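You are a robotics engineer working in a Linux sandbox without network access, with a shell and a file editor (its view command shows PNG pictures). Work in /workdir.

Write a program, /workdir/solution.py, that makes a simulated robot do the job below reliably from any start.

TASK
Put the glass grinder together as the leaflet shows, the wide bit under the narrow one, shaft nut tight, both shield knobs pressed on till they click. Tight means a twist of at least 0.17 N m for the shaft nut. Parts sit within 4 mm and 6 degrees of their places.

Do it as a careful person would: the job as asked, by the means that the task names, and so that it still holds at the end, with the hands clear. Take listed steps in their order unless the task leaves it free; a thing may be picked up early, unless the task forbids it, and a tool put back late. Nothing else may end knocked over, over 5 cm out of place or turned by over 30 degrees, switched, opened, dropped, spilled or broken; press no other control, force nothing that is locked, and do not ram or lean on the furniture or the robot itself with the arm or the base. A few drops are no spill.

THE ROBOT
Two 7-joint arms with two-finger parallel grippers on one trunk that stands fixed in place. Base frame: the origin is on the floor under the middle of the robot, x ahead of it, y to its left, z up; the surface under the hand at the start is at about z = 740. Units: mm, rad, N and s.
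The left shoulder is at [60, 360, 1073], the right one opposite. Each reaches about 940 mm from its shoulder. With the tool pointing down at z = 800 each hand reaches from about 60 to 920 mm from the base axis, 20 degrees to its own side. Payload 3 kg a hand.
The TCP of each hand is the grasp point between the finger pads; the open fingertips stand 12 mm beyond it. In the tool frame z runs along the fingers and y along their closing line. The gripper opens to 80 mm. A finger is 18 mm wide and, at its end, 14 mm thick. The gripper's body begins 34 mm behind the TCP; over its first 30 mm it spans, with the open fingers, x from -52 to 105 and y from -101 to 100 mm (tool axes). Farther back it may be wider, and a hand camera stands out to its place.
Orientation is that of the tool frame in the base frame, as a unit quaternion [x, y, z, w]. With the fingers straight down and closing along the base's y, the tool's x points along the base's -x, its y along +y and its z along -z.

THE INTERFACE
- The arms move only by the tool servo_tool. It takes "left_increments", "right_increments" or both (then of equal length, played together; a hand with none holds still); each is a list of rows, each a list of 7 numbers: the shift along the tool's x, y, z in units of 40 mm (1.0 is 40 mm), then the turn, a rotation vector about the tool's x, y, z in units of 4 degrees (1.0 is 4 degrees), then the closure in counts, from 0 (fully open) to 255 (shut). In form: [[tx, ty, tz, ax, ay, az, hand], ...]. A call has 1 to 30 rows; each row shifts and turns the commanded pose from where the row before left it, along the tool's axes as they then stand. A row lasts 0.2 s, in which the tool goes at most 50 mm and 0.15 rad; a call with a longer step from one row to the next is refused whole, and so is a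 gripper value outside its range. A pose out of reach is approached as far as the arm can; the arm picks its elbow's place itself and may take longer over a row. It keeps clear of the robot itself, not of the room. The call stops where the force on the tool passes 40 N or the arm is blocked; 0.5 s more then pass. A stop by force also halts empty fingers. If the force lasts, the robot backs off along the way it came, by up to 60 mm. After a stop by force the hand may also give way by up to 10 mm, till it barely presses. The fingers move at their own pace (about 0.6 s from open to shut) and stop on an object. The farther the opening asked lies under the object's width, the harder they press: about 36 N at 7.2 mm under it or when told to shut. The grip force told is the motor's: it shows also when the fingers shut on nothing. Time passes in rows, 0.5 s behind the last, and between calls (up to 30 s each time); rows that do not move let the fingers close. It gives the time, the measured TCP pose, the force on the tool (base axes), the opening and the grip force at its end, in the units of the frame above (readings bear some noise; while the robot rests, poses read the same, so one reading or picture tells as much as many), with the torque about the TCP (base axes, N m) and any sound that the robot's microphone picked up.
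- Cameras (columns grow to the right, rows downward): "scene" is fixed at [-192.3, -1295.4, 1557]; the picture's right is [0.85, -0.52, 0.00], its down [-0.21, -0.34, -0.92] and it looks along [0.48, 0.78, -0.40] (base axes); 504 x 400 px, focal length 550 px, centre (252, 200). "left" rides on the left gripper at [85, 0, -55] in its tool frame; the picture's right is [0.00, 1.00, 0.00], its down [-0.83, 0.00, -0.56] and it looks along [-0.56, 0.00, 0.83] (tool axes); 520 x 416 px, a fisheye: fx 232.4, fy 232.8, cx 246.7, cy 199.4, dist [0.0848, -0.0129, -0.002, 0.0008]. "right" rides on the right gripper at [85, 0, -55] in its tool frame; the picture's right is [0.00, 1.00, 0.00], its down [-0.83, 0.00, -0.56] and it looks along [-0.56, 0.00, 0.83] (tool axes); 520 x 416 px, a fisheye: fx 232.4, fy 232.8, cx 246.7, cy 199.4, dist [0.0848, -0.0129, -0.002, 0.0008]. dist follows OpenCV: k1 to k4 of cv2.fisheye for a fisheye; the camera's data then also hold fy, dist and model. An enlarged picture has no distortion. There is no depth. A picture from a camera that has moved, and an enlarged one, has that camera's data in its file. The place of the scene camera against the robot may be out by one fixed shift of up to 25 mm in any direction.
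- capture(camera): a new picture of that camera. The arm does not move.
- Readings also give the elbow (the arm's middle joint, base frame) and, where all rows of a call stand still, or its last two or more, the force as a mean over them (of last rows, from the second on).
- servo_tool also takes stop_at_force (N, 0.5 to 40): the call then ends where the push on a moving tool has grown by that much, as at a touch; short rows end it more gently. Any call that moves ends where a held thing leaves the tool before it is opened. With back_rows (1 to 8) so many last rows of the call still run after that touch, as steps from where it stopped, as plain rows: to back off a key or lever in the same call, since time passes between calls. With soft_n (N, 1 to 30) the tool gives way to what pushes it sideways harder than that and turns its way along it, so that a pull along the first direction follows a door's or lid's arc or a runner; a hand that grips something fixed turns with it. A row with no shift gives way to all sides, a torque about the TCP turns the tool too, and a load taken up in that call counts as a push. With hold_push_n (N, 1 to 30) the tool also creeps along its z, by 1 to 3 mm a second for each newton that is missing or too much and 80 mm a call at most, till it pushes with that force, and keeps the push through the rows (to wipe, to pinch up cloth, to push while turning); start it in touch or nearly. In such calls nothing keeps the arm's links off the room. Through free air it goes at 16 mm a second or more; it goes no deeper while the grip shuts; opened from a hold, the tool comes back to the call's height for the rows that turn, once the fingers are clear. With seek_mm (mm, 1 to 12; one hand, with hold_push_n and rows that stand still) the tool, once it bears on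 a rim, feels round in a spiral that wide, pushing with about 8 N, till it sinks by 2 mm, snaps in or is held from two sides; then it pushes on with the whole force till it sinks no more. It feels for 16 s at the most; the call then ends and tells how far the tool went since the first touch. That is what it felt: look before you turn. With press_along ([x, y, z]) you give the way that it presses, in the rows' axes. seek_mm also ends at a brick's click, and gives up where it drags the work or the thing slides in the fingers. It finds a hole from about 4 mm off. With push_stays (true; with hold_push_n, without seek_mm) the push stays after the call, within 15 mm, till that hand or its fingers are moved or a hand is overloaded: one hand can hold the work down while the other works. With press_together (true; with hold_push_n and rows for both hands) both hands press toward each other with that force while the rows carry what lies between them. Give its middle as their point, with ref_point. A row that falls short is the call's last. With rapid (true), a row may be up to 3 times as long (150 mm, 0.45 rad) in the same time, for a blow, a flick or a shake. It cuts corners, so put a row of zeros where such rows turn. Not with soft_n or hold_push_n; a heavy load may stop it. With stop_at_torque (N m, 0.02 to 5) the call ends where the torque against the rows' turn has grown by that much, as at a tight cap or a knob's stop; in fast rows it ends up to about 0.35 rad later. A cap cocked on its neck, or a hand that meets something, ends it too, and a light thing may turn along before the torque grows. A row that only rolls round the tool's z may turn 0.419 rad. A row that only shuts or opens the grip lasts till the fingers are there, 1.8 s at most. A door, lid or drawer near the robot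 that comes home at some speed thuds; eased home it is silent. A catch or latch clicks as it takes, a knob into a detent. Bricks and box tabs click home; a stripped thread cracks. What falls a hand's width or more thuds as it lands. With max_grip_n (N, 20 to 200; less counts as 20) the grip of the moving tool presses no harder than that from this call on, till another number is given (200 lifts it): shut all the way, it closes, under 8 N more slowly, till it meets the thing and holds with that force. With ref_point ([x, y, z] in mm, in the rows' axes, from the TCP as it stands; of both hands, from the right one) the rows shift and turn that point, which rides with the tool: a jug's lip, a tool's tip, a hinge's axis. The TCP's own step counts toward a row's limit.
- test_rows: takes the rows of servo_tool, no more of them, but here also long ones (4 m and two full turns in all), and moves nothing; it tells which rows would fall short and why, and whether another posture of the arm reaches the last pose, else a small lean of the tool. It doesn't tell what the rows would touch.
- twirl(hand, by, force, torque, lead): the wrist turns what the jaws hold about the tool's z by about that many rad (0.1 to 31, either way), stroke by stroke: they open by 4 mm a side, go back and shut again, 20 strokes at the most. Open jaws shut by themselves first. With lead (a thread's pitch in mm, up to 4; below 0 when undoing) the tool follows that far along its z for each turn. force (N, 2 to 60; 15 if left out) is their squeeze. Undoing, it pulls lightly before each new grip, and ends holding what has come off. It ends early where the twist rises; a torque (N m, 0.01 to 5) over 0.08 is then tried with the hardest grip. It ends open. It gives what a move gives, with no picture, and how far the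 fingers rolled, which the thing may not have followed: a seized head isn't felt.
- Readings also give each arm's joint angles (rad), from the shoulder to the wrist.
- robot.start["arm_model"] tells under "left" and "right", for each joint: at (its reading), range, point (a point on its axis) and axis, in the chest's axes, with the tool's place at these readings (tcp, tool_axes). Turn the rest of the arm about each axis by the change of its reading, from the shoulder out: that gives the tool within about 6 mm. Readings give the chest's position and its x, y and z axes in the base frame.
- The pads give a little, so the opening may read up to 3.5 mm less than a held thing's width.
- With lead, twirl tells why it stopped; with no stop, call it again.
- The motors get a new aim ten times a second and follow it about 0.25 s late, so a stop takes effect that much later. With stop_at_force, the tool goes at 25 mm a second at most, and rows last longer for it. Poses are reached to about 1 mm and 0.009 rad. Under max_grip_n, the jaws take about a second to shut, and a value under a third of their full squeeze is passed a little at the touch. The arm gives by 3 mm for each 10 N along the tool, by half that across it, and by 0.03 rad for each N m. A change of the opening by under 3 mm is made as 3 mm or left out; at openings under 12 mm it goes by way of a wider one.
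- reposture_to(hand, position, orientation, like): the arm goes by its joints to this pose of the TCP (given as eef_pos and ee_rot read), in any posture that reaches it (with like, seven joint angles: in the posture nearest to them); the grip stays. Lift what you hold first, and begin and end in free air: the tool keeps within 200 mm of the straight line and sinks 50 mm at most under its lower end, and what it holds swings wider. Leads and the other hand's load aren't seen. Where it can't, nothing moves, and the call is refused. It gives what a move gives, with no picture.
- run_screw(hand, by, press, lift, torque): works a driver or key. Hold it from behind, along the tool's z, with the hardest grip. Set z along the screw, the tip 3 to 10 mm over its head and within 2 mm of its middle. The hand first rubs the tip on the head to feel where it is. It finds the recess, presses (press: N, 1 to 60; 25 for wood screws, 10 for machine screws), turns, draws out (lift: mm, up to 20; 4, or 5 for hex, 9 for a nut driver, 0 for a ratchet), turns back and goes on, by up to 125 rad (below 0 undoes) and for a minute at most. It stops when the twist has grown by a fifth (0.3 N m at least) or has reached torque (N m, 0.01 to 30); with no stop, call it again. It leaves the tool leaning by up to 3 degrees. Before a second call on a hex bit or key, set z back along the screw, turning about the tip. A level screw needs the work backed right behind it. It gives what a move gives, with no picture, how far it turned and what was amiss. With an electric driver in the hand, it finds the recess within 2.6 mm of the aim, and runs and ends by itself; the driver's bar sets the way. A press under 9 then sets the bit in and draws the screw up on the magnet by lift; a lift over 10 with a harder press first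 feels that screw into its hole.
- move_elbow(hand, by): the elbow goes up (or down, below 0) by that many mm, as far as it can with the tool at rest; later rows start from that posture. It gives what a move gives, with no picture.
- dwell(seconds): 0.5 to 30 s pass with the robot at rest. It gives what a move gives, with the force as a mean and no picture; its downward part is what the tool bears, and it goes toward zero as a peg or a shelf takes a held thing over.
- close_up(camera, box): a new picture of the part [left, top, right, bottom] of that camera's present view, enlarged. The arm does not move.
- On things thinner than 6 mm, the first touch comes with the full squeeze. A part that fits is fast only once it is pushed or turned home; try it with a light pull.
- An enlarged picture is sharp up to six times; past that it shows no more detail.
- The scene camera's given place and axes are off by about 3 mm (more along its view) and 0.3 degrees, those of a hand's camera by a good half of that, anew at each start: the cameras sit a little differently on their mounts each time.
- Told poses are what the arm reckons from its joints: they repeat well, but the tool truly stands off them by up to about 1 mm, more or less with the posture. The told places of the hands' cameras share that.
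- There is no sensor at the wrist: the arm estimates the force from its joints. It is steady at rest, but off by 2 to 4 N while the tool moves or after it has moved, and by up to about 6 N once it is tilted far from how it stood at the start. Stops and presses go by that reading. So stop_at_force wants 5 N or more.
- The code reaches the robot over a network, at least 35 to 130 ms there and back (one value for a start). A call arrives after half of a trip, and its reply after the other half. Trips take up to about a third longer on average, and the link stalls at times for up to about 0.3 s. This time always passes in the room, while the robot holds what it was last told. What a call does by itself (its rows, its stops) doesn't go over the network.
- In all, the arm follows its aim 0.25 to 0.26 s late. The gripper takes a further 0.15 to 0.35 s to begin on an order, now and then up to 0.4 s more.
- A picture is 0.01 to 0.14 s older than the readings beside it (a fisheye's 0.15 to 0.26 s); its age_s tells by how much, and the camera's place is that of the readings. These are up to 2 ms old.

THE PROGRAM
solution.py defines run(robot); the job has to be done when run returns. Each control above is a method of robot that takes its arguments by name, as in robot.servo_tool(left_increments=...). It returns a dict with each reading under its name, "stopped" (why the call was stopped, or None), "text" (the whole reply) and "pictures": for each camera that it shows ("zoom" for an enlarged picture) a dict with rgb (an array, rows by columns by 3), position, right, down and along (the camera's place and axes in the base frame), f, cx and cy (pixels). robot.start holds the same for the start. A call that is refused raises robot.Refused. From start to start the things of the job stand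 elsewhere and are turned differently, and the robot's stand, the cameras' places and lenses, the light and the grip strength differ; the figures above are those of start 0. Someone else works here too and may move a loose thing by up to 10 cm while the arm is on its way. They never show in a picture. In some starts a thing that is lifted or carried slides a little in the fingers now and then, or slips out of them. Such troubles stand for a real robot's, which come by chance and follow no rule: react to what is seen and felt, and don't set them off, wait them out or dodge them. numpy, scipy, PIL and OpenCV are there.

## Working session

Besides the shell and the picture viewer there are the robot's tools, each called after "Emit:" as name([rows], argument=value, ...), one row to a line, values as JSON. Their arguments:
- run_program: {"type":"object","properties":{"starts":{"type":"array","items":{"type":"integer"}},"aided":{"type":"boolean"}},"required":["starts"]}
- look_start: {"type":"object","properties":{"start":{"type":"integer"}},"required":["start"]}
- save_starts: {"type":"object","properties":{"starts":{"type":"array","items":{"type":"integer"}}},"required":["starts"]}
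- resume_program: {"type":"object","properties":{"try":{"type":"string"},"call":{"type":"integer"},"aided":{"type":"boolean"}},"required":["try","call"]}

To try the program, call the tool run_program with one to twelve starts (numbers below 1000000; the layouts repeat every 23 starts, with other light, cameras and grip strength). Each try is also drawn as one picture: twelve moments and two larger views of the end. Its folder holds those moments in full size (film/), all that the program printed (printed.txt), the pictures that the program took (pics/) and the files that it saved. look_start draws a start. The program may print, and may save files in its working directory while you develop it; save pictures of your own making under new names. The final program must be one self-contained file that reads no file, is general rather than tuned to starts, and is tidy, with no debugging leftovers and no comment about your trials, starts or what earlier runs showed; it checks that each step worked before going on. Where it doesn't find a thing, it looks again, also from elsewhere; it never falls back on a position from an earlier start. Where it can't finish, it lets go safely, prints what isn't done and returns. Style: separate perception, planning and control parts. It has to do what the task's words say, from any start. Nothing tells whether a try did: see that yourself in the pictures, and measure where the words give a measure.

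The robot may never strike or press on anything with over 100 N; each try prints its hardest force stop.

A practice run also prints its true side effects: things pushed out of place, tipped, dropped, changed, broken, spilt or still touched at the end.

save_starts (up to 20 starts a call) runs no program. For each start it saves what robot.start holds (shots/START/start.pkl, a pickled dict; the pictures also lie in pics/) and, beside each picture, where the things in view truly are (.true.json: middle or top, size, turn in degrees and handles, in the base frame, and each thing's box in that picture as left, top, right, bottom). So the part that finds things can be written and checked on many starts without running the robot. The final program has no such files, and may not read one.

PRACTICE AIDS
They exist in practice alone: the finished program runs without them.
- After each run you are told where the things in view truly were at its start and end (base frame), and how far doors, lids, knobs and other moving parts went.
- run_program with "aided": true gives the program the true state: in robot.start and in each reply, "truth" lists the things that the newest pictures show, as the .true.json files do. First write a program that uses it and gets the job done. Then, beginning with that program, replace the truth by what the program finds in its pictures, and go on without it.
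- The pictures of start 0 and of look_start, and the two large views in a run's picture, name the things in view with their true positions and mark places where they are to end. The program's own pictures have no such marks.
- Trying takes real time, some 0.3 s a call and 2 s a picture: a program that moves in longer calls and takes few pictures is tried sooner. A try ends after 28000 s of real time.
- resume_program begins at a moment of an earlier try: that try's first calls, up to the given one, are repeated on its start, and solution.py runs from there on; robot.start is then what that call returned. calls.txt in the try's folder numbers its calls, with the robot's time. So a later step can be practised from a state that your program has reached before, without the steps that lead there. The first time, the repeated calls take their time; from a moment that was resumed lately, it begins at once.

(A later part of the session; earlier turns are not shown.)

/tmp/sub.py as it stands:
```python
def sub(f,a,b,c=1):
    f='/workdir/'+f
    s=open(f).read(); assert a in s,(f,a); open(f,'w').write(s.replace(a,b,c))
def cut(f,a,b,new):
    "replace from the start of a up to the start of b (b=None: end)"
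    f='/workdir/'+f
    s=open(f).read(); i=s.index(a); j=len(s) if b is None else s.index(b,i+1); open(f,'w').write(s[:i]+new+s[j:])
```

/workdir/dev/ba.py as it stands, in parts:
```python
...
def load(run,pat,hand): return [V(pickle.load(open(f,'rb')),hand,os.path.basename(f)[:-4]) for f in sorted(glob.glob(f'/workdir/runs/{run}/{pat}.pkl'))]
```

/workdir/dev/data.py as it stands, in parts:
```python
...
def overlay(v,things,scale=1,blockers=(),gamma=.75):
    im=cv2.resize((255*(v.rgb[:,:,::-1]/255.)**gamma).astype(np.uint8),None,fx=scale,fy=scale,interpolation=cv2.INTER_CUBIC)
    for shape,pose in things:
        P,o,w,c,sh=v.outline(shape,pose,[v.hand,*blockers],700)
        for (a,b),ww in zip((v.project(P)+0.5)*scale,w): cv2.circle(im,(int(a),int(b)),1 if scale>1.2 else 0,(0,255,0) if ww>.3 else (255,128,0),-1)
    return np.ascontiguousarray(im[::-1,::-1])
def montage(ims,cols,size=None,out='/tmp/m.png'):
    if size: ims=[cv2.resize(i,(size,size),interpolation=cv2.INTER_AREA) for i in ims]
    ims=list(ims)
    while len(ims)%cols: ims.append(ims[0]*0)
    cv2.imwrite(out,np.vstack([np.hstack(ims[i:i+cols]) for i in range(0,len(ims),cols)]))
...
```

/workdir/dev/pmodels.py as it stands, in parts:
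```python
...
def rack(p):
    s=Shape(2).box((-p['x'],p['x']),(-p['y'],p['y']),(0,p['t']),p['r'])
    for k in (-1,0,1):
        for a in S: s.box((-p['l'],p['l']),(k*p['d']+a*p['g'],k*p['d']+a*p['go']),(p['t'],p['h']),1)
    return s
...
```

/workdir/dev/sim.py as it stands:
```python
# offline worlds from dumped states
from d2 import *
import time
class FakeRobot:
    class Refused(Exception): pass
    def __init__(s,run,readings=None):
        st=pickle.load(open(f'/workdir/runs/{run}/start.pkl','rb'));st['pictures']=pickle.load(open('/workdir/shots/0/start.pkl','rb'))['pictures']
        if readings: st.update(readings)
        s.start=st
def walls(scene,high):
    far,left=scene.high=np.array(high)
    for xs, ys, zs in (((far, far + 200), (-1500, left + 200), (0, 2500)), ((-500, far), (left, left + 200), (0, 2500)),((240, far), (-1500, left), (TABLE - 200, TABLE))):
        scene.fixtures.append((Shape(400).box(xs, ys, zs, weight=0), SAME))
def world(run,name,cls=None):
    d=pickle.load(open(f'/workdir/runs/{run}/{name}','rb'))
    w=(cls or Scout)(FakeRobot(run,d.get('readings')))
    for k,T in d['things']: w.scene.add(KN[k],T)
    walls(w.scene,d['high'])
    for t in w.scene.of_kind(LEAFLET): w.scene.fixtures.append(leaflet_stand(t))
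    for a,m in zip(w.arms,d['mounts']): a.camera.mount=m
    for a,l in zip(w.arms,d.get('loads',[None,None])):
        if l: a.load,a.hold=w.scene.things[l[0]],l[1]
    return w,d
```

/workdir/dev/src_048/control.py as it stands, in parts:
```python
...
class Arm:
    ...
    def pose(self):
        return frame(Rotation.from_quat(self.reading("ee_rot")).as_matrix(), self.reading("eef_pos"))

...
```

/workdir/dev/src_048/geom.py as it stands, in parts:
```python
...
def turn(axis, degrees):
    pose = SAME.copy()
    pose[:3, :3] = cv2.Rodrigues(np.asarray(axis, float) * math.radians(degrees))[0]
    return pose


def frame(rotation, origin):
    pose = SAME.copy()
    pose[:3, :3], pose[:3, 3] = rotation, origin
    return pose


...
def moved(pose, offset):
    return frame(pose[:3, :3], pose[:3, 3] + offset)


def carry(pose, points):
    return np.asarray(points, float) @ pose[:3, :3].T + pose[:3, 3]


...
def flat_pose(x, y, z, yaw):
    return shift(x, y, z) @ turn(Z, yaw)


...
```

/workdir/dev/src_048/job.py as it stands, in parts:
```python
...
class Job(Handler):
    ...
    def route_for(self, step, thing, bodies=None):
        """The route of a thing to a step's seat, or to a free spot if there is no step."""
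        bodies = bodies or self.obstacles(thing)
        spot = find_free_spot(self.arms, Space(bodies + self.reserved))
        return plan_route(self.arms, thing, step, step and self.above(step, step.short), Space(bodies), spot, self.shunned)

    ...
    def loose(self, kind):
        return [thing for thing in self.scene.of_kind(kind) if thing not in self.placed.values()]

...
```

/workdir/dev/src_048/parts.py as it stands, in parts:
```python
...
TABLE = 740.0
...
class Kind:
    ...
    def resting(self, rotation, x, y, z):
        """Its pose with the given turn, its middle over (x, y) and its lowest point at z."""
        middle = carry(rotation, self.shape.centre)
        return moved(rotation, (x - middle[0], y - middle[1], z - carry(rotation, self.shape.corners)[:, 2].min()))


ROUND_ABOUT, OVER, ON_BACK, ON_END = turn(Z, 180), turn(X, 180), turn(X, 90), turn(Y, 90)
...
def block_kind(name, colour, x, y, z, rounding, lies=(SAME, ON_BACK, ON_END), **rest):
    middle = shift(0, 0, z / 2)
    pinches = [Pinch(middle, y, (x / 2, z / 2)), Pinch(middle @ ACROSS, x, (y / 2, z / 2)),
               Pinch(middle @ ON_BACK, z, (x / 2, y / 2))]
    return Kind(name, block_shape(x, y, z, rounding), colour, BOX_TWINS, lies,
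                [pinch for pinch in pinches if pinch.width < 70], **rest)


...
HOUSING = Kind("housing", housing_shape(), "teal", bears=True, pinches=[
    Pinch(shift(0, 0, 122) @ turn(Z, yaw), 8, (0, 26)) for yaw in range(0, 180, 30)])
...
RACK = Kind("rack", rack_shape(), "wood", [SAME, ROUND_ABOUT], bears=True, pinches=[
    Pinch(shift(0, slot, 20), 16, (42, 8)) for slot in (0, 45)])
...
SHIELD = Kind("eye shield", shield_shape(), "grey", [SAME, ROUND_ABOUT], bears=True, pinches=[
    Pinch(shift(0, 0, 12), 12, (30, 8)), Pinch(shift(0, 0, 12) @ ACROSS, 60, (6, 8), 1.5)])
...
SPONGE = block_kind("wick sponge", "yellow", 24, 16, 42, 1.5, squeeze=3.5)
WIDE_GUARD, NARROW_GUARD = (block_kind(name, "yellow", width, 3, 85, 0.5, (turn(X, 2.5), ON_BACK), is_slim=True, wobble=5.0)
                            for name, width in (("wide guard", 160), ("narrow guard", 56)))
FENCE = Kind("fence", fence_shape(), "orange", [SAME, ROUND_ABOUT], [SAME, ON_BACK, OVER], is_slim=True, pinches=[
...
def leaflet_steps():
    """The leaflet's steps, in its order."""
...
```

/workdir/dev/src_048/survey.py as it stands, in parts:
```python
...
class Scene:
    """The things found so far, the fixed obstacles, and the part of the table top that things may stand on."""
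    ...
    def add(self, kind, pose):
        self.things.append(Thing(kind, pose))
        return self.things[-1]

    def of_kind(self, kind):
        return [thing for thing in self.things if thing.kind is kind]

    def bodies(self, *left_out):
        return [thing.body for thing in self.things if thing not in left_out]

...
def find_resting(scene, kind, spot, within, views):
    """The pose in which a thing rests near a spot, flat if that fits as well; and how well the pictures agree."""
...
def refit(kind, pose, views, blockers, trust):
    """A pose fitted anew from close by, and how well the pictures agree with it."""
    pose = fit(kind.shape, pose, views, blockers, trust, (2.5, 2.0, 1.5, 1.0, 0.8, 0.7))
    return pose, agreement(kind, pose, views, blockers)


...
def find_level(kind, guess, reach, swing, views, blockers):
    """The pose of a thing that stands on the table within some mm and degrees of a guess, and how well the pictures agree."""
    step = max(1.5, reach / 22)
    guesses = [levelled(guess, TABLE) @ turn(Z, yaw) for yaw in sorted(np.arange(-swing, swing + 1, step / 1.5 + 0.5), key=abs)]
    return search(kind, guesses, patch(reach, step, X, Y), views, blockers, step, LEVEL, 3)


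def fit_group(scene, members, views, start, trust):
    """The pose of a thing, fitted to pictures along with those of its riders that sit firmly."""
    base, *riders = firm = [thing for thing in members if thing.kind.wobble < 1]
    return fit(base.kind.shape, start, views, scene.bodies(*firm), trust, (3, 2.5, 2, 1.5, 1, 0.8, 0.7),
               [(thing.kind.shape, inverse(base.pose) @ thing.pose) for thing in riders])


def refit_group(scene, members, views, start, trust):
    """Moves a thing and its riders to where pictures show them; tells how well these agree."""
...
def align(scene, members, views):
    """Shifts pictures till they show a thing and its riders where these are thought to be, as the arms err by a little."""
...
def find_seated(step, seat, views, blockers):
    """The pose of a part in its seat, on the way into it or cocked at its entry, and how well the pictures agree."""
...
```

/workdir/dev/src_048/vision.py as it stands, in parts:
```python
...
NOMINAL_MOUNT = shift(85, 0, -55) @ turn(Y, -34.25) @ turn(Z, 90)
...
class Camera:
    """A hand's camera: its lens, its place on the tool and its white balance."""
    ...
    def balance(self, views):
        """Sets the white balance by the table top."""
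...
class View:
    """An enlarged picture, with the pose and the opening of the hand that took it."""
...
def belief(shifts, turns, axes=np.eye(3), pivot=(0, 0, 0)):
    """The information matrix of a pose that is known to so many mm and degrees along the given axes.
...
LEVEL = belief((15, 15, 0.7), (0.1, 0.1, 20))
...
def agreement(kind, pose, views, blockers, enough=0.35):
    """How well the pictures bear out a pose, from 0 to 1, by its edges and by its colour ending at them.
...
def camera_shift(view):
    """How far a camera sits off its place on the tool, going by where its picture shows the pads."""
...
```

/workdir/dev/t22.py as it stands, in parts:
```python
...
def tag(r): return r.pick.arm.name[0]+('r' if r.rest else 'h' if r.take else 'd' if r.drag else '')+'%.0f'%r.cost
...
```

View /tmp/m.png

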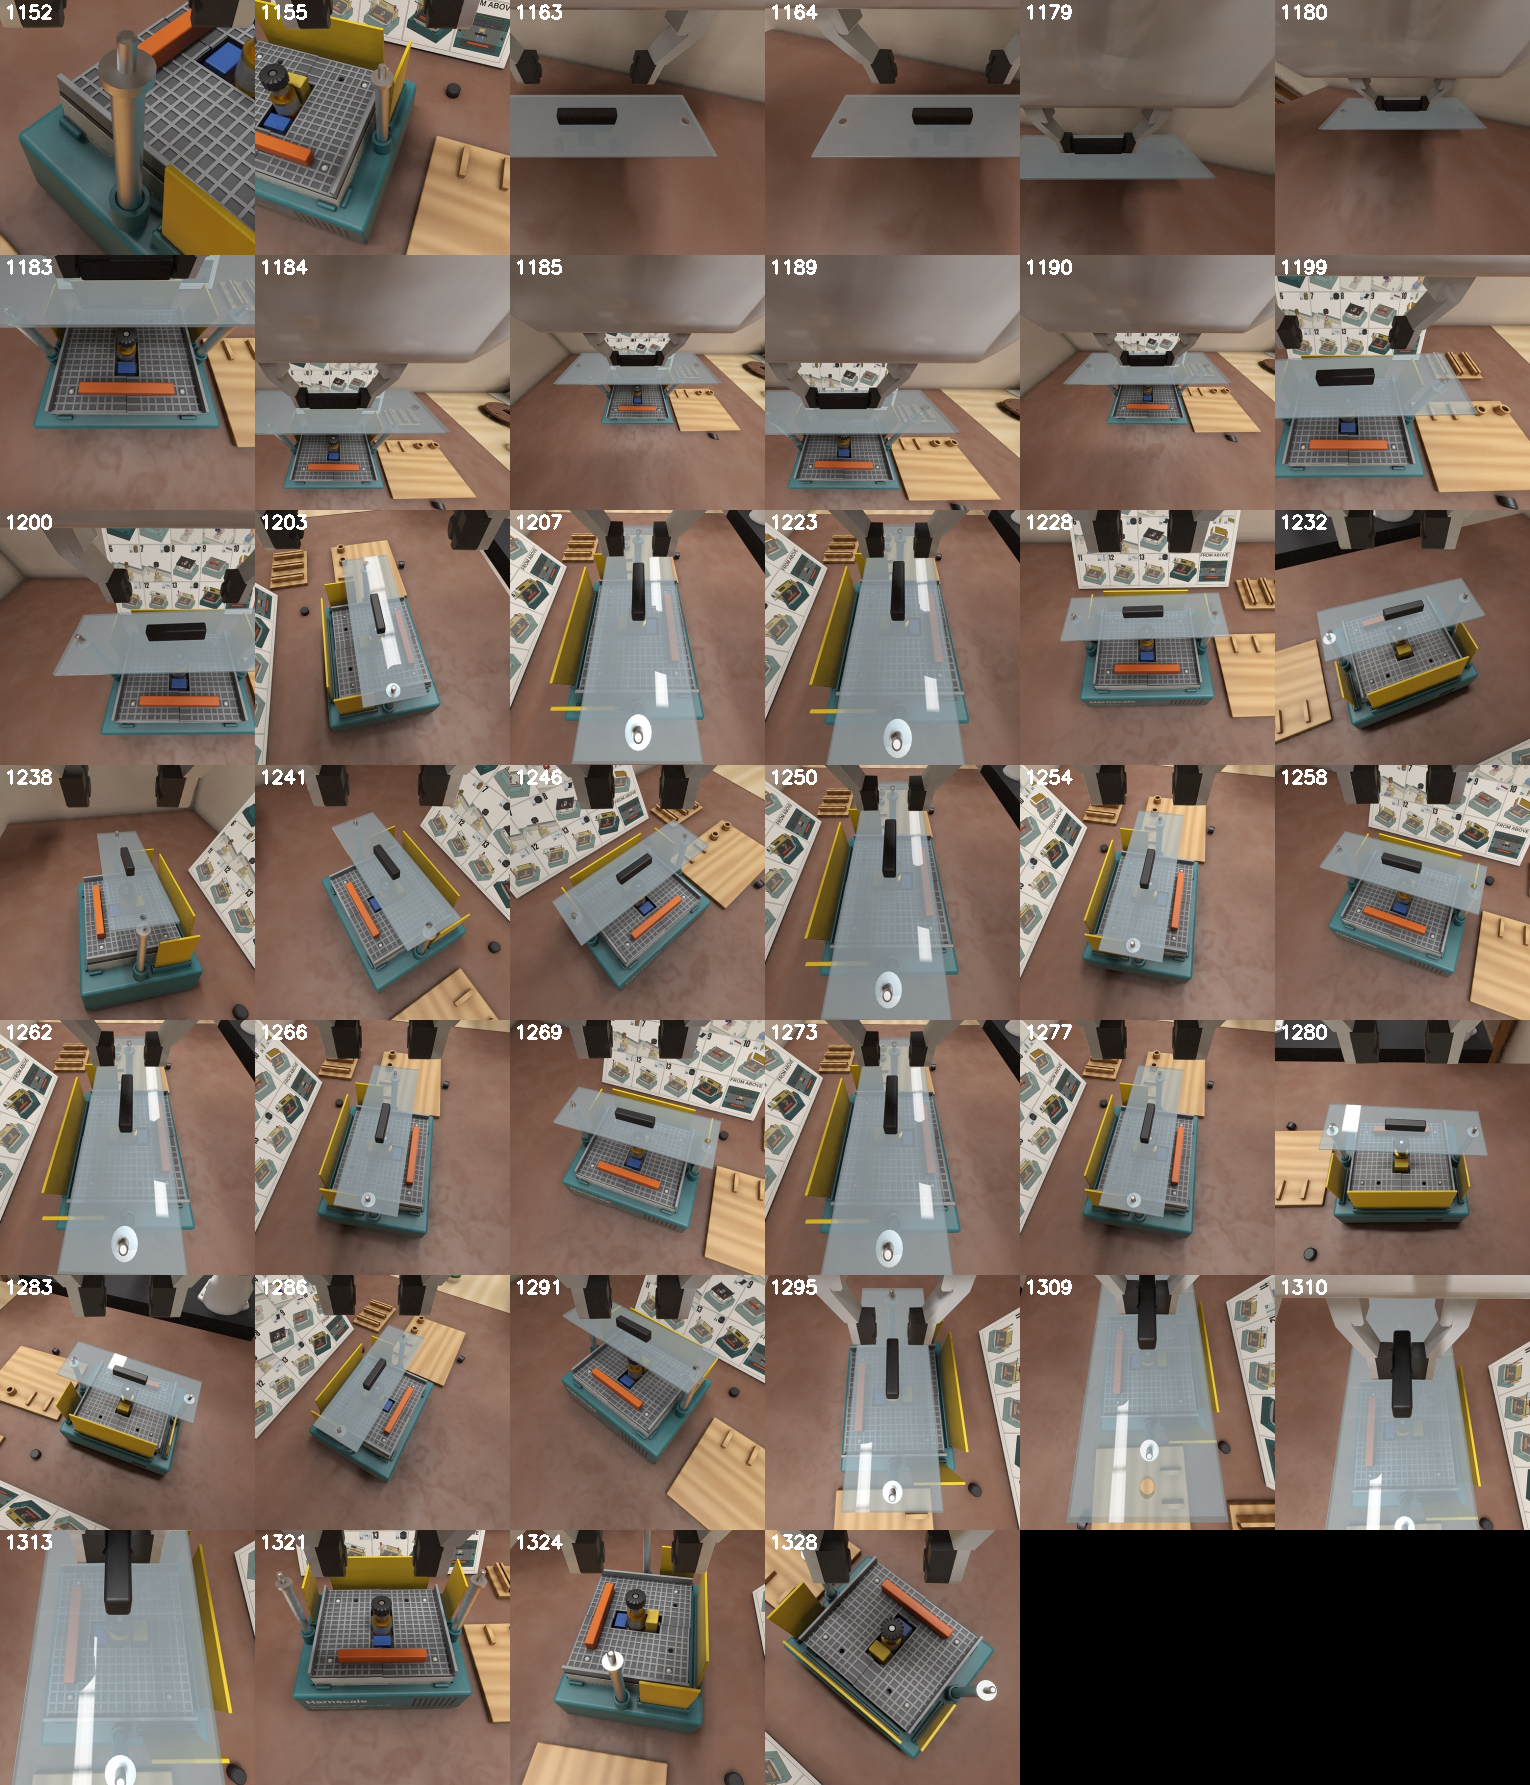

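```bash
cd /workdir/dev; sed -n 135,363p ../src/vision.py; cat data.py | head -30
```

```text
            offset = carry(pose, shape.centre) - centre
            if length(offset - way * min(max(offset @ way / (way @ way), 0), 1)) < shape.radius + radius and not shape.is_clear:
                found.append((shape, pose))
        return found

    def unhidden(self, points, blockers):
        free, eye = self.shows(self.project(points)), self.eye
        for shape, pose in blockers:
            own = inverse(pose)
            free[free] = ~shape.hides(carry(own, points[free]), carry(own, eye), 1.0)
        return free

    def outline(self, shape, pose, blockers, most):
        """A body's edges as seen here: points, outward ways, weights, which are contours; and the share in sight."""
        edges = shape.edges[self.shows(self.project(carry(pose, shape.edges[:, :3])))]
        some = edges[::math.ceil(len(edges) / (2.5 * most)) | 1]
        points, outward, weights, contour = shape.outline(some, carry(inverse(pose), self.eye))
        points, outward = carry(pose, points), outward @ pose[:3, :3].T
        free = self.unhidden(points, blockers)
        share = weights[free].sum() / (weights.sum() + 1e-9) * len(edges) / len(shape.edges)
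        return points[free], outward[free], weights[free], contour[free], share

    def normals(self, points, outward):
        """Where edges lie in the picture, their outward normals there, and how these shift as the edges move."""
        pose = self.pose
        local, out = (points - pose[:3, 3]) @ pose[:3, :3], outward @ pose[:3, :3]
        normals = unit(out[:, :2])
        flat = local[:, :2] / local[:, 2:]
        pull = np.column_stack([normals, -(normals * flat).sum(1)]) * self.focal / local[:, 2:]
        return flat * self.focal + self.middle, normals, pull @ pose[:3, :3].T

    def nearest_edges(self, pixels, normals, reach):
        """For each pixel: how far along its normal the likeliest edge lies, and how much that edge stands out."""
        side = 5
        steps = np.arange(-reach - side, reach + side + 1, dtype=np.float32)
        normals, pixels = normals.astype(np.float32), pixels.astype(np.float32)
        probes = pixels[:, None] + steps[:, None] * normals[:, None]
        aside = (normals[:, ::-1] * np.float32([-2, 2]))[:, None]
        columns, rows = (sample(slope, probes - aside) + sample(slope, probes) + sample(slope, probes + aside)
                         for slope in self.slopes())
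        cosine, sine = normals[:, None, :1] / 3, normals[:, None, 1:] / 3
        across, along = (np.sqrt(np.einsum("ijk,ijk->ij", slope, slope))
                         for slope in (columns * cosine + rows * sine, rows * cosine - columns * sine))
        inner = across[:, side:-side]
        strength = inner - np.minimum(across[:, :-2 * side], across[:, 2 * side:])
        peaks = ((inner >= across[:, side - 1:-side - 1]) & (inner > across[:, side + 1:1 - side])
                 & (inner > 2 * along[:, side:-side]) & (strength > 0.008))
        merit = np.sqrt(peaks * strength) * np.exp(-0.5 * (steps[side:-side] / (0.6 * reach)) ** 2)
        index, best = np.arange(len(pixels)), merit.argmax(1)
        before, peak, after = (across[index, best + side + k] for k in (-1, 0, 1))
        offsets = steps[best + side] + np.clip(0.5 * (before - after) / (before - 2 * peak + after - 1e-9), -0.5, 0.5)
        return offsets, (strength * peaks)[index, best]

    def responses(self, colour, centre, radius, step):
        """Maps around a ball for a search in steps: edges in 8 ways, the colour's slope, their corner and scale."""
        scale, middle = self.scale(centre), self.project(centre)
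        half = 1.5 * radius * scale + 10
        left, top = np.clip(middle - half, 0, self.size - 24).astype(int)
        right, bottom = np.clip(middle + half, (left + 24, top + 24), self.size).astype(int)
        factor = min(1.0, 1.5 / (step * scale))
        image, mask = (cv2.resize(whole, None, fx=factor, fy=factor, interpolation=cv2.INTER_AREA) for whole in
                       (tones(self.rgb[top:bottom, left:right]), self.mask(colour)[top:bottom, left:right]))
        columns, rows = gradients(cv2.GaussianBlur(image, (0, 0), 0.7))
        xx, xy, yy = (np.einsum("ijk,ijk->ij", a, b) for a, b in ((columns, columns), (columns, rows), (rows, rows)))
        energy = [np.sqrt(abs(xx + yy + (xx - yy) * math.cos(k * math.pi / 4) + 2 * xy * math.sin(k * math.pi / 4)) / 2)
                  for k in range(8)]
        edges = [np.maximum(energy[k] - 1.5 * energy[(k + 4) % 8], 0) for k in range(8)]
        blur = max(0.6, 0.6 * step * scale * factor)
        edges = np.array([cv2.GaussianBlur(edge / (edge + 0.045), (0, 0), blur) for edge in edges])
        return edges, gradients(cv2.GaussianBlur(mask, (0, 0), 1.3 * blur) * 3.3 * blur), (left, top), factor


def balanced(weights, normals):
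    """Weights that sum to 1, in which the few edges that run across the rest count for more."""
    spread = normals.T @ (normals * weights[:, None]) / weights.sum() + 0.08 * np.eye(2)
    weights = weights * (normals @ np.linalg.inv(spread) * normals).sum(1)
    return weights / weights.sum()


class Tracing:
    """A body's edges as one picture should show them, kept in the body's frame while its pose is fitted."""

    def __init__(self, shape, pose, view, blockers):
        self.view, self.radius = view, shape.radius
        hiding = view.in_the_way(blockers, carry(pose, shape.centre), shape.radius)
        points, outward, self.weights, self.contour, self.share = view.outline(shape, pose, hiding, 150 + 2 * shape.radius)
        self.points, self.outward = carry(inverse(pose), points), outward @ pose[:3, :3]
        self.scale = view.scale(carry(pose, shape.centre))

    def __bool__(self):
        return len(self.points) >= 4

    def terms(self, pose, reach):
        """What the picture says about a pose: edge points, their shift per mm, their misses (mm) and weights."""
        points = carry(pose, self.points)
        pixels, normals, pull = self.view.normals(points, self.outward @ pose[:3, :3].T)
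        span = max(2, round(reach * self.scale))
        offsets, strength = self.view.nearest_edges(pixels, normals, span)
        # The samples of one picture share their errors, so together they count for a few only.
        worth = min(1.0, (8 + self.radius / 4) / self.weights.sum()) / (0.1 + 0.25 / self.scale) ** 2
        weights = worth * self.weights * strength / (strength + 0.025) / (1 + (offsets / (0.35 * span)) ** 2)
        return points, pull / self.scale, offsets / self.scale, weights


def belief(shifts, turns, axes=np.eye(3), pivot=(0, 0, 0)):
    """The information matrix of a pose that is known to so many mm and degrees along the given axes.

    The shifts are those of a pivot, which is given from the body's middle.
    """
    basis = np.kron(np.eye(2), axes)
    basis[3:, :3] = np.cross(np.eye(3), pivot) @ axes
    return basis @ np.diag(1 / np.array([*shifts, *np.radians(turns)]) ** 2) @ basis.T


FREE = belief((15, 15, 15), (20, 20, 20))
LEVEL = belief((15, 15, 0.7), (0.1, 0.1, 20))


def deviation(pose, reference, centre):
    turned = cv2.Rodrigues(pose[:3, :3] @ reference[:3, :3].T)[0][:, 0]
    return np.hstack([carry(pose, centre) - carry(reference, centre), turned])


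def fit(shape, start, views, blockers, trust, reaches, riders=()):
    """Moves a body from a first guess till its edges meet those in the pictures; reaches are in mm.

    Riders are further bodies, with their poses in the first one's frame, that move with it.
    """
    pose, traced, group = start, None, [(shape, SAME), *riders]
    for reach in reaches:
        if traced is None or gap(pose, traced)[0] > 2.5 or gap(pose, traced)[1] > 1.5:
            traced, bodies = pose, [(member, pose @ own) for member, own in group]
            tracings = [(Tracing(*body, view, [*blockers, *bodies[:k], *bodies[k + 1:]]), group[k][1])
                        for view in views for k, body in enumerate(bodies)]
        centre = carry(pose, shape.centre)
        normal, right = trust.copy(), -trust @ deviation(pose, start, shape.centre)
        for tracing, own in tracings:
            if tracing:
                points, pull, misses, weights = tracing.terms(pose @ own, reach)
                rows = np.hstack([pull, cross(points - centre, pull)])
                normal += rows.T @ (rows * weights[:, None])
                right += rows.T @ (weights * misses)
        pose = nudged(pose, np.linalg.solve(normal, right), centre)
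    return pose


def agreement(kind, pose, views, blockers, enough=0.35):
    """How well the pictures bear out a pose, from 0 to 1, by its edges and by its colour ending at them.

    It is less where the share of the edges that is in sight is not enough.
    """
    met, coloured, seen, rim = 0.0, 0.0, 0.0, 0.0
    for view in views:
        tracing = Tracing(kind.shape, pose, view, blockers)
        if not tracing:
            continue
        pixels, normals, _ = view.normals(carry(pose, tracing.points), tracing.outward @ pose[:3, :3].T)
        slack = 0.6 + 0.3 * tracing.scale
        offsets, strength = view.nearest_edges(pixels, normals, max(2, round(2 * slack)))
        weights = tracing.share * balanced(tracing.weights, normals)
        met += weights @ (ramp(strength, 0.018, 0.02) * np.exp(-0.5 * (offsets / slack) ** 2))
        inside, outside = (sample(view.mask(kind.colour), pixels + side * normals * (tracing.scale + 1)) for side in SIDES)
        coloured += (weights * tracing.contour) @ (inside * (1 - 0.7 * outside))
        seen, rim = seen + tracing.share, rim + weights @ tracing.contour
    colour = (coloured / (rim + 1e-9) + 0.01) / (kind.coloured + 0.01)
    return met / max(seen, enough * len(views)) * (0.3 + 0.7 * min(1.0, colour))


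def scan(kind, poses, offsets, views, blockers, step):
    """A coarse score for each of the poses at each of its offsets, all in one row."""
    scores, seen = [np.zeros(len(own)) for own in offsets], np.zeros(len(poses))
    centre, reach = carry(poses[0], kind.shape.centre), max(np.sqrt(dot(own, own).max()) for own in offsets)
    for view in views:
        edges, slopes, corner, factor = view.responses(kind.colour, centre, kind.shape.radius + reach, step)
        height, width = edges.shape[1:]
        hiding = view.in_the_way(blockers, centre, kind.shape.radius)
        inward = inverse(view.pose)
        focal, (left, top) = np.float32(view.focal * factor), np.float32((view.middle + 0.5 - corner) * factor)
        for k, pose in enumerate(poses):
            points, outward, weights, contour, share = view.outline(kind.shape, pose, hiding, 50 + kind.shape.radius / 2)
            if len(points) < 4:
                continue
            normals = view.normals(points, outward)[1].astype(np.float32)
            ways = np.round(np.arctan2(normals[:, 1], normals[:, 0]) * 8 / math.pi).astype(np.int32) % 8
            moves = (inward[:3, :3] @ offsets[k].T).astype(np.float32)[:, :, None]
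            x, y, z = carry(inward, points).T.astype(np.float32)[:, None] + moves
            cell = (np.clip(y / z * focal + top, 0, height - 1).astype(np.int32) * width
                    + np.clip(x / z * focal + left, 0, width - 1).astype(np.int32))
            fall = np.clip(-slopes[0].take(cell) * normals[:, 0] - slopes[1].take(cell) * normals[:, 1], -0.3, 1.0)
            weights = balanced(weights, normals).astype(np.float32)
            scores[k] += share * (edges.take(cell + ways * height * width) @ weights + 0.7 * fall @ (weights * contour))
            seen[k] += share
    return np.hstack([own / max(share, 0.35 * len(views)) for own, share in zip(scores, seen)])


def patch(radius, step, *axes):
    """Offsets that fill a disc or a ball spanned by the axes."""
    ticks = np.arange(-math.ceil(radius / step), math.ceil(radius / step) + 1) * step
    grid = np.array(list(itertools.product(ticks, repeat=len(axes))))
    return grid[np.linalg.norm(grid, axis=1) <= radius + step / 2] @ np.array(axes)


def search(kind, poses, offsets, views, blockers, step, trust, tries):
    """The best of the poses and offsets, fitted to the pictures, and its agreement; offsets may be a list with each pose's own."""
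    offsets = offsets if isinstance(offsets, list) else [offsets] * len(poses)
    scores, ends = scan(kind, poses, offsets, views, blockers, step), np.cumsum([len(own) for own in offsets])
    tried, best = [], (0.0, poses[0])
    for number in np.argsort(-scores)[:70 * tries]:
        k = np.searchsorted(ends, number, "right")
        guess = moved(poses[k], offsets[k][number - ends[k]])
        apart = [kind.gap(guess, other) for other in tried]
        if any(distance < 2.2 * step and math.radians(angle) * kind.shape.radius < 3 * step for distance, angle in apart):
            continue
        if len(tried) == tries or (tried and scores[number] < 0.7 * scores.max()):
            break
        tried.append(guess)
        pose = fit(kind.shape, guess, views, blockers, trust, np.geomspace(1.5 * step, 0.7, 6))
        best = max(best, (agreement(kind, pose, views, blockers), pose), key=lambda found: found[0])
    return best[1], best[0]


def camera_shift(view):
    """How far a camera sits off its place on the tool, going by where its picture shows the pads."""
    blocks, edges = pads_shapes(view.opening)
    trust = belief((4, 4, 4), (0.05, 0.05, 0.05), view.tool[:3, :3], view.eye - carry(view.tool, blocks.centre))
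    view.gripper = edges
    rough, _ = search(Kind("pads", blocks, "black"), [view.tool], patch(8, 0.7, X, Y, Z), [view], [], 0.7, trust, 6)
    seen = fit(edges, rough, [view], [], trust, (1.0, 0.7, 0.5, 0.5))
    return carry(inverse(seen), view.eye) - view.camera.mount[:3, 3]
import sys,pickle,glob,json,os; sys.path.insert(0,'/workdir/src')
import numpy as np
np.set_printoptions(precision=2,suppress=True,linewidth=170)
def truth(s):
    out={}
    for c in ['scene','left','right']:
        for t in json.load(open(f'/workdir/shots/{s%23}/pics/000_{c}.true.json'))['things']: out[(t['name'],tuple(t['centre']))]=t
    return list(out.values())
from survey import *
def cams(run):
    c=pickle.load(open(f'/workdir/runs/{run}/cams.pkl','rb')) if os.path.exists(f'/workdir/runs/{run}/cams.pkl') else pickle.load(open('/workdir/shots/0/start.pkl','rb'))['pictures']
    return {h:Camera(dict(c[h],rgb=np.zeros((416,520,3)))) for h in ('left','right')}
def views(run,pat,C):
    out=[]
    for f in sorted(glob.glob(f'/workdir/runs/{run}/{pat}.pkl')):
        p,rd,h=pickle.load(open(f,'rb'))[:3];v=View(p,rd[h+'_eef_pos'],rd[h+'_grip_width'],C[h]);v.name=os.path.basename(f)[:-4];v.side=h;out.append(v)
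    return out
def overlay(v,things,scale=1,blockers=(),gamma=.75):
    im=cv2.resize((255*(v.rgb[:,:,::-1]/255.)**gamma).astype(np.uint8),None,fx=scale,fy=scale,interpolation=cv2.INTER_CUBIC)
    for shape,pose in things:
        P,o,w,c,sh=v.outline(shape,pose,[v.hand,*blockers],700)
        for (a,b),ww in zip((v.project(P)+0.5)*scale,w): cv2.circle(im,(int(a),int(b)),1 if scale>1.2 else 0,(0,255,0) if ww>.3 else (255,128,0),-1)
    return np.ascontiguousarray(im[::-1,::-1])
def montage(ims,cols,size=None,out='/tmp/m.png'):
    if size: ims=[cv2.resize(i,(size,size),interpolation=cv2.INTER_AREA) for i in ims]
    ims=list(ims)
    while len(ims)%cols: ims.append(ims[0]*0)
    cv2.imwrite(out,np.vstack([np.hstack(ims[i:i+cols]) for i in range(0,len(ims),cols)]))
KINDS={'grinder housing':HOUSING,'shaft seal':SEAL,'wide grinding bit':WIDE_BIT,'narrow grinding bit':NARROW_BIT,'wick sponge':SPONGE,'filler block':FILLER,'straight fence':FENCE,'wide splash guard':WIDE_GUARD,'narrow splash guard':NARROW_GUARD,'work grid':GRID,'eye shield':SHIELD,'water tray':TRAY,'shield post':POST}
```

```bash
cd /workdir/dev; cat > cl.py <<'EOF'
# pictures of a clean-build run as Views
from data import *
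from scout import *
import time
_c={}
def raw(run,n):
    p=json.load(open(f'/workdir/runs/{run}/pics/{n:03d}_zoom.json'));p['rgb']=cv2.imread(f'/workdir/runs/{run}/pics/{n:03d}_zoom.png')[:,:,::-1].copy()
    R=Rotation.from_matrix(np.stack([p['right'],p['down'],p['along']],1)).as_matrix()@NOMINAL_MOUNT[:3,:3].T
    return p,np.array(p['position'])-R@NOMINAL_MOUNT[:3,3]
def numbers(run): return sorted(int(os.path.basename(f).split('_')[0]) for f in glob.glob(f'/workdir/runs/{run}/pics/*_zoom.png'))
def camera(run,h):
    if (run,h) not in _c:
        c=Camera(pickle.load(open('/workdir/shots/0/start.pkl','rb'))['pictures'][h]);ns=numbers(run)
        own=ns[:3] if h=='left' else ns[3:6]
        c.mount=moved(c.mount,np.median([camera_shift(View(*raw(run,n),o,c)) for n,o in zip(own,(70,50,30))],axis=0))
        c.balance([View(*raw(run,n),60,c) for n in (ns[15:24] if h=='left' else ns[6:15])]);_c[run,h]=c
    return _c[run,h]
def view(run,n,h,opening=20):
    v=View(*raw(run,n),opening,camera(run,h));v.n=n;return v
def desc(kind,pose): return '%s %s x%s z%s'%(kind.name,carry(pose,kind.shape.centre).round(1),pose[:3,0].round(2),pose[:3,2].round(2))
EOF
cat > t60.py <<'EOF'
from cl import *
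run='050_start114';vs=[view(run,n,'right',13) for n in (882,885,890)]
sc=Scene();rack=flat_pose(903,-152,TABLE,-21) if 'flat_pose' in globals() else None
p,s=find_level(RACK,rack,8,4.5,vs,[]);print(desc(RACK,p),s);sc.add(RACK,p)
for vv in (vs[:2],vs):
  for within in (22,110):
    t=time.time();q,s=find_resting(sc,NARROW_GUARD,np.array([919.,-109,800]),within,vv);print(within,desc(NARROW_GUARD,q),'%.2f'%s,'%.1fs'%(time.time()-t))
montage([overlay(v,[(NARROW_GUARD.shape,q),(RACK.shape,p)]) for v in vs],3,500)
EOF
python3 t60.py; cp sub.py /tmp/; cat > /tmp/ed.py <<'EOF'
from sub import *
sub('src/parts.py','''WIDE_GUARD, NARROW_GUARD = (block_kind(name, "yellow", width, 3, 85, 0.5, (turn(X, 2.5), ON_BACK), is_slim=True, wobble=5.0)
''','''GUARD_LIES = [turn(X, 2.5), ON_BACK, turn(X, 2.5) @ ON_END]
WIDE_GUARD, NARROW_GUARD = (block_kind(name, "yellow", width, 3, 85, 0.5, GUARD_LIES, is_slim=True, wobble=5.0)
''')
EOF
PYTHONPATH=/tmp python3 /tmp/ed.py; python3 t60.py; grep -n "wobble" ../src/*.py | cut -c1-190
```

```text
rack [ 901.8 -152.9  754. ] x[ 0.93 -0.36 -0.  ] z[ 0. -0.  1.] 0.6861056813655971
22 narrow guard [ 925.4 -113.3  784.6] x[ 0.93 -0.36  0.01] z[ 0.01 -0.   -1.  ] 0.41 3.0s
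110 narrow guard [ 924.3 -144.2  778.7] x[-0.93  0.36  0.  ] z[0.26 0.67 0.7 ] 0.39 3.9s
22 narrow guard [ 912.8 -140.   779. ] x[-0.94  0.35  0.01] z[0.26 0.67 0.7 ] 0.36 4.4s
110 narrow guard [ 913.5 -140.2  779. ] x[-0.93  0.36  0.01] z[-0.26 -0.67 -0.7 ] 0.37 5.1s
rack [ 901.8 -152.9  754. ] x[ 0.93 -0.36 -0.  ] z[ 0. -0.  1.] 0.6861056813655971
22 narrow guard [ 938.8 -118.2  780.2] x[-0. -0. -1.] z[-0.93  0.36  0.  ] 0.81 0.5s
110 narrow guard [ 924.3 -144.2  778.7] x[-0.93  0.36  0.  ] z[0.26 0.67 0.7 ] 0.39 6.4s
22 narrow guard [ 938.9 -118.2  779.9] x[ 0.01 -0.02 -1.  ] z[-0.93  0.37 -0.01] 0.69 0.8s
110 narrow guard [ 938.7 -118.4  780.4] x[-0.01 -0.01 -1.  ] z[ 0.93 -0.36 -0.  ] 0.84 7.4s
../src/job.py:285:            thing.pose = moved(pose, -Z * height) if step.kind.wobble > 1 else seat
../src/parts.py:163:    how much of its rim shows its colour, squeeze by how many mm the fingers close on it if it is soft, and wobble by
../src/parts.py:177:    wobble: float = 0.4
../src/parts.py:256:WIDE_GUARD, NARROW_GUARD = (block_kind(name, "yellow", width, 3, 85, 0.5, GUARD_LIES, is_slim=True, wobble=5.0)
../src/plan.py:448:        if handle.kind.wobble > 1 and abs(unit(way) @ handle.pose[:3, 1]) < 0.97:
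../src/scout.py:146:            offsets = patch(8, 1.2, thing.pose[:3, 0]) if thing.kind.wobble > 1 else patch(1.2, 1.2, X, Y)
../src/survey.py:164:    tilt = max(tilt, kind.wobble)
../src/survey.py:290:    return [pose @ turn(X, lean) for lean in sorted(range(-int(kind.wobble), int(kind.wobble) + 1), key=abs)]
../src/survey.py:295:    trust = belief((2, 2, 0.7), (kind.wobble, 0.4, 3) if kind.wobble > 1 else (0.4, 0.4, 3),
../src/survey.py:296:                   pose[:3, :3] if kind.wobble > 1 else np.eye(3), pose[:3, 3] - carry(pose, kind.shape.centre))
../src/survey.py:311:    base, *riders = firm = [thing for thing in members if thing.kind.wobble < 1]
../src/survey.py:356:    kind, in_slot = step.kind, step.kind.wobble > 1
../src/survey.py:357:    trust = belief((2 if in_slot else 1, 0.5, 0.5), (kind.wobble, 0.4, 0.4), seat[:3, :3], -seat[:3, :3] @ kind.shape.centre)
../src/survey.py:360:    trust = belief((1, 1, 0.7), (max(kind.wobble, 2), 2, 1), seat[:3, :3])
```

```bash
cd /workdir/dev; cat t22.py | cut -c1-220; ls ../runs/048_start46 | grep state | tr '\n' ' '; for d in ../runs/04[0-8]_start*; do ls $d/state12_* >/dev/null 2>&1 && basename $d; done | tr '\n' ' '
```

```text
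from sim import *
from job import *
def tl(tool): 
    l,y=lean_and_yaw(tool);return '%s yaw %.0f lean %.0f'%(tool[:3,3].round(),y,np.degrees(length(l)))
def desc(r): return r and ('%.1f'%r.cost,r.pick.arm.name,tl(r.pick.tool),'rest '+tl(r.rest.tool) if r.rest else 'handover' if r.take else 'drag '+tl(r.drag.tool) if r.drag else 'direct '+tl(r.place.tool))
def settled(kind, pose):
    ups = [(lie @ twin)[2, :3] for lie in kind.lies for twin in kind.symmetries]
    up = pose[:3, :3] @ max(ups, key=lambda up: up @ pose[2, :3])
    rotation = turn(unit(np.cross(up, Z)), angle_between(up, Z)) @ frame(pose[:3, :3], 0)
    return kind.resting(rotation, *carry(pose, kind.shape.centre)[:2], TABLE)
def tag(r): return r.pick.arm.name[0]+('r' if r.rest else 'h' if r.take else 'd' if r.drag else '')+'%.0f'%r.cost
def bring(w,th,tags,depth=0):
    r=w.route_for(None,th);group=None
    if not r and not depth:
        room=plan_room(w.arms,th,w.slidable(),w.scene)
        if not room: tags.append('NOROOM');return
        group,way,bl=room;w.reserved+=displaced(group,0)+displaced(group,way)
        for b in bl: tags.append('['+b.kind.name.split()[-1]);bring(w,b,tags,1)
        tags.append('%s%s'%(group[0].kind.name,way[:2].round().astype(int).tolist()))
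        for t in group: t.pose=moved(t.pose,way)
        r=w.route_for(None,th)
    if r: tags.append(tag(r));th.pose=settled(th.kind,r.rest.part)
    else: tags.append('FAIL')
    if group:
        if not plan_slide(w.arms,group,-way,w.obstacles(*group)): tags.append('NOBACK')
        for t in group: t.pose=moved(t.pose,-way)
def plan_all(run,name,verbose=False,w=None):
    w=w or world(run,name,Job)[0];out=[];imagined={}
    for step in w.steps:
        th=next((t for t in w.loose(step.kind) if t not in imagined),None);t=time.time()
        if th is None: continue
        if th.kind.can_be_set_down:
            bodies=w.scene.fixtures+[(t.kind.shape,imagined.get(t,t.pose)) for t in w.scene.things if t is not th]
            if not w.route_for(step,th,bodies):
                tags=[];bring(w,th,tags);out.append('OUT-%s:%s(%.0fs)'%(step.name.split()[-1],'>'.join(tags).replace(' ',''),time.time()-t))
        imagined[th]=w.seat_of(step)
    for step in w.steps:
        t=time.time();tags=[]
        if not w.loose(step.kind): out.append(step.name+':MISSING');continue
        for k in range(4):
            rs=[(w.route_for(step,th),th) for th in w.loose(step.kind)];ok=[x for x in rs if x[0]]
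            if not ok: tags.append('NONE');th=rs[0][1];break
            r,th=min(ok,key=lambda x:x[0].cost)
            if verbose: print(step.name,desc(r))
            tags.append(tag(r))
            if r.rest: th.pose=settled(th.kind,r.rest.part)
            elif r.drag: th.pose=r.drag.part
            else: break
        if step.short: tags.append('regrip' if plan_regrip(w.arms,step,w.seat_of(step),Space(w.obstacles(th))) else 'NOREGRIP')
        th.pose=w.seat_of(step);w.placed[step]=th
        out.append('%s:%s%s'%(step.name.split()[-1],'>'.join(tags),'(%.0fs)'%(time.time()-t) if time.time()-t>15 else ''))
    print(run,' '.join(out),flush=True)
if __name__=='__main__':
    for run in sys.argv[1:]: plan_all(run,'scene.pkl')
state00_210.pkl state01_286.pkl state02_352.pkl state03_466.pkl state04_554.pkl state05_598.pkl state06_640.pkl state07_711.pkl state08_758.pkl state09_830.pkl state10_877.pkl state11_926.pkl state12_978.pkl state13_1018.pkl state14_1061.pkl state15_1107.pkl state16_1147.pkl state17_1190.pkl stateCC_210.pkl 040_start0 040_start16 040_start17 040_start2 040_start4 040_start6 040_start9 041_start16 041_start2 041_start9 042_start11 042_start13 042_start15 042_start18 042_start3 042_start7 042_start8 044_start1 044_start10 044_start12 044_start19 044_start20 044_start21 044_start22 044_start5 046_start23 046_start27 046_start28 046_start37 046_start40 046_start41 048_start46 048_start47 048_start48 048_start49 048_start52 048_start53 048_start54 048_start58 
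```

```bash
cd /workdir/dev; cat sim.py | cut -c1-200; cat > t61.py <<'EOF'
from t22 import *
import glob,os
for run in sys.argv[1:]:
    name=os.path.basename(glob.glob(f'/workdir/runs/{run}/state12_*')[0]);out=[]
    for along in (-22,22):
        w=world(run,name,Job)[0];step=w.steps[12]
        if not w.placed:
            d=pickle.load(open(f'/workdir/runs/{run}/{name}','rb'))
            for s,t in d['placed']: w.placed[w.steps[s]]=w.scene.things[t]
        th=w.loose(NARROW_GUARD)[0];rack=w.scene.of_kind(RACK)[0];c=th.centre+rack.pose[:3,0]*along
        th.pose=NARROW_GUARD.resting(frame(rack.pose[:3,:3],0)@ON_END,c[0],c[1],TABLE+12)
        t=time.time();r=w.route_for(step,th);out.append('%s(%.0fs)'%(tag(r)+('rest' if r.rest else '') if r else None,time.time()-t))
    print(run,*out,flush=True)
EOF
(python3 t61.py 040_start0 040_start17 040_start4 040_start6 041_start16 041_start2 041_start9 042_start11 042_start13 042_start15 042_start18 > /tmp/a.txt 2>&1 &  python3 t61.py 042_start3 042_start7 042_start8 044_start1 044_start10 044_start12 044_start19 044_start20 044_start21 044_start22 044_start5 046_start37 > /tmp/b.txt 2>&1; wait); cat /tmp/a.txt /tmp/b.txt
```

```text
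# offline worlds from dumped states
from d2 import *
import time
class FakeRobot:
    class Refused(Exception): pass
    def __init__(s,run,readings=None):
        st=pickle.load(open(f'/workdir/runs/{run}/start.pkl','rb'));st['pictures']=pickle.load(open('/workdir/shots/0/start.pkl','rb'))['pictures']
        if readings: st.update(readings)
        s.start=st
def walls(scene,high):
    far,left=scene.high=np.array(high)
    for xs, ys, zs in (((far, far + 200), (-1500, left + 200), (0, 2500)), ((-500, far), (left, left + 200), (0, 2500)),((240, far), (-1500, left), (TABLE - 200, TABLE))):
        scene.fixtures.append((Shape(400).box(xs, ys, zs, weight=0), SAME))
def world(run,name,cls=None):
    d=pickle.load(open(f'/workdir/runs/{run}/{name}','rb'))
    w=(cls or Scout)(FakeRobot(run,d.get('readings')))
    for k,T in d['things']: w.scene.add(KN[k],T)
    walls(w.scene,d['high'])
    for t in w.scene.of_kind(LEAFLET): w.scene.fixtures.append(leaflet_stand(t))
    for a,m in zip(w.arms,d['mounts']): a.camera.mount=m
    for a,l in zip(w.arms,d.get('loads',[None,None])):
        if l: a.load,a.hold=w.scene.things[l[0]],l[1]
    return w,d
040_start0 rh4(6s) rh4(4s)
040_start17 l5(2s) rh5(7s)
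040_start4 rh4(5s) rh3(5s)
040_start6 rh4(9s) r4(1s)
041_start16 r4(1s) r3(1s)
041_start2 r4(1s) r3(1s)
041_start9 l3(1s) l3(1s)
042_start11 r5(3s) r6(1s)
042_start13 rh3(4s) r5(1s)
042_start15 rh4(6s) r5(1s)
042_start18 rh5(4s) rh6(3s)
042_start3 rh3(7s) l4(1s)
042_start7 rh3(6s) rh3(6s)
042_start8 rh3(4s) r5(2s)
044_start1 rh4(4s) r5(2s)
044_start10 rh3(5s) rh4(6s)
044_start12 rh4(5s) l6(2s)
044_start19 r5(1s) r5(2s)
044_start20 l3(1s) l4(3s)
044_start21 r4(2s) r6(6s)
044_start22 r4(2s) r6(10s)
044_start5 l3(1s) l3(1s)
046_start37 rh3(7s) r5(2s)
```

```bash
cd /workdir/dev; cat > t62.py <<'EOF'
from cl import *
from job import *
run='050_start108';steps=leaflet_steps()
def assembly(H,upto):
    sc=Scene();sc.add(HOUSING,H)
    for s in steps[:upto]: sc.add(s.kind,H@s.seat)
    return sc
H=flat_pose(617,182,TABLE,-89);sc=assembly(H,15)
for h in ('left','right'):
    print(h,[(n,round(agreement(HOUSING,fit_group(sc,sc.things,[view(run,n,h)],H,LEVEL),[view(run,n,h)],sc.bodies(sc.things[0]),0.15),2)) for n in (1203,1228,1232,1238)])
V=lambda n:view(run,n,'left',69 if n<1205 else 21)
print('group',refit_group(sc,sc.things,[V(n) for n in (1228,1241,1246)],H,LEVEL),desc(HOUSING,sc.things[0].pose))
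step=steps[15];seat=sc.things[0].pose@step.seat
for ns in ((1199,1200,1203),(1223,1228),(1223,1228,1232,1238),(1241,1246),(1207,)):
    vs=align(sc,sc.things,[V(n) for n in ns])
    p,s=find_seated(step,seat,vs,sc.bodies());print(ns,(p[:3,3]-seat[:3,3]).round(1),'%.2f'%s,'at seat',[round(refit(SHIELD,seat,[v],sc.bodies(),belief((1,.5,.5),(.4,.4,.4)))[1],2) for v in vs])
    if ns[0]==1199: montage([overlay(v,[(SHIELD.shape,p)],1.5) for v in vs]+[overlay(v,[(SHIELD.shape,seat)],1.5) for v in vs],3,520)
EOF
python3 t62.py
```

```text
left [(1203, np.float64(0.39)), (1228, np.float64(0.24)), (1232, np.float64(0.32)), (1238, np.float64(0.39))]
right [(1203, np.float64(0.36)), (1228, np.float64(0.26)), (1232, np.float64(0.31)), (1238, np.float64(0.37))]
group 0.3932084469562819 housing [622.2 182.3 815.1] x[ 0.01 -1.    0.  ] z[0. 0. 1.]
(1199, 1200, 1203) [-1.4  2.2  4.8] 0.58 at seat [np.float64(0.23), np.float64(0.48), np.float64(0.37)]
(1223, 1228) [0.8 2.7 5.5] 0.61 at seat [np.float64(0.2), np.float64(0.24)]
(1223, 1228, 1232, 1238) [ 1.2 -1.4  4.7] 0.32 at seat [np.float64(0.2), np.float64(0.24), np.float64(0.14), np.float64(0.5)]
(1241, 1246) [ 0.9 -0.4  4.8] 0.60 at seat [np.float64(0.5), np.float64(0.46)]
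(1207,) [-1.2  0.4 11. ] 0.55 at seat [np.float64(0.3)]
```

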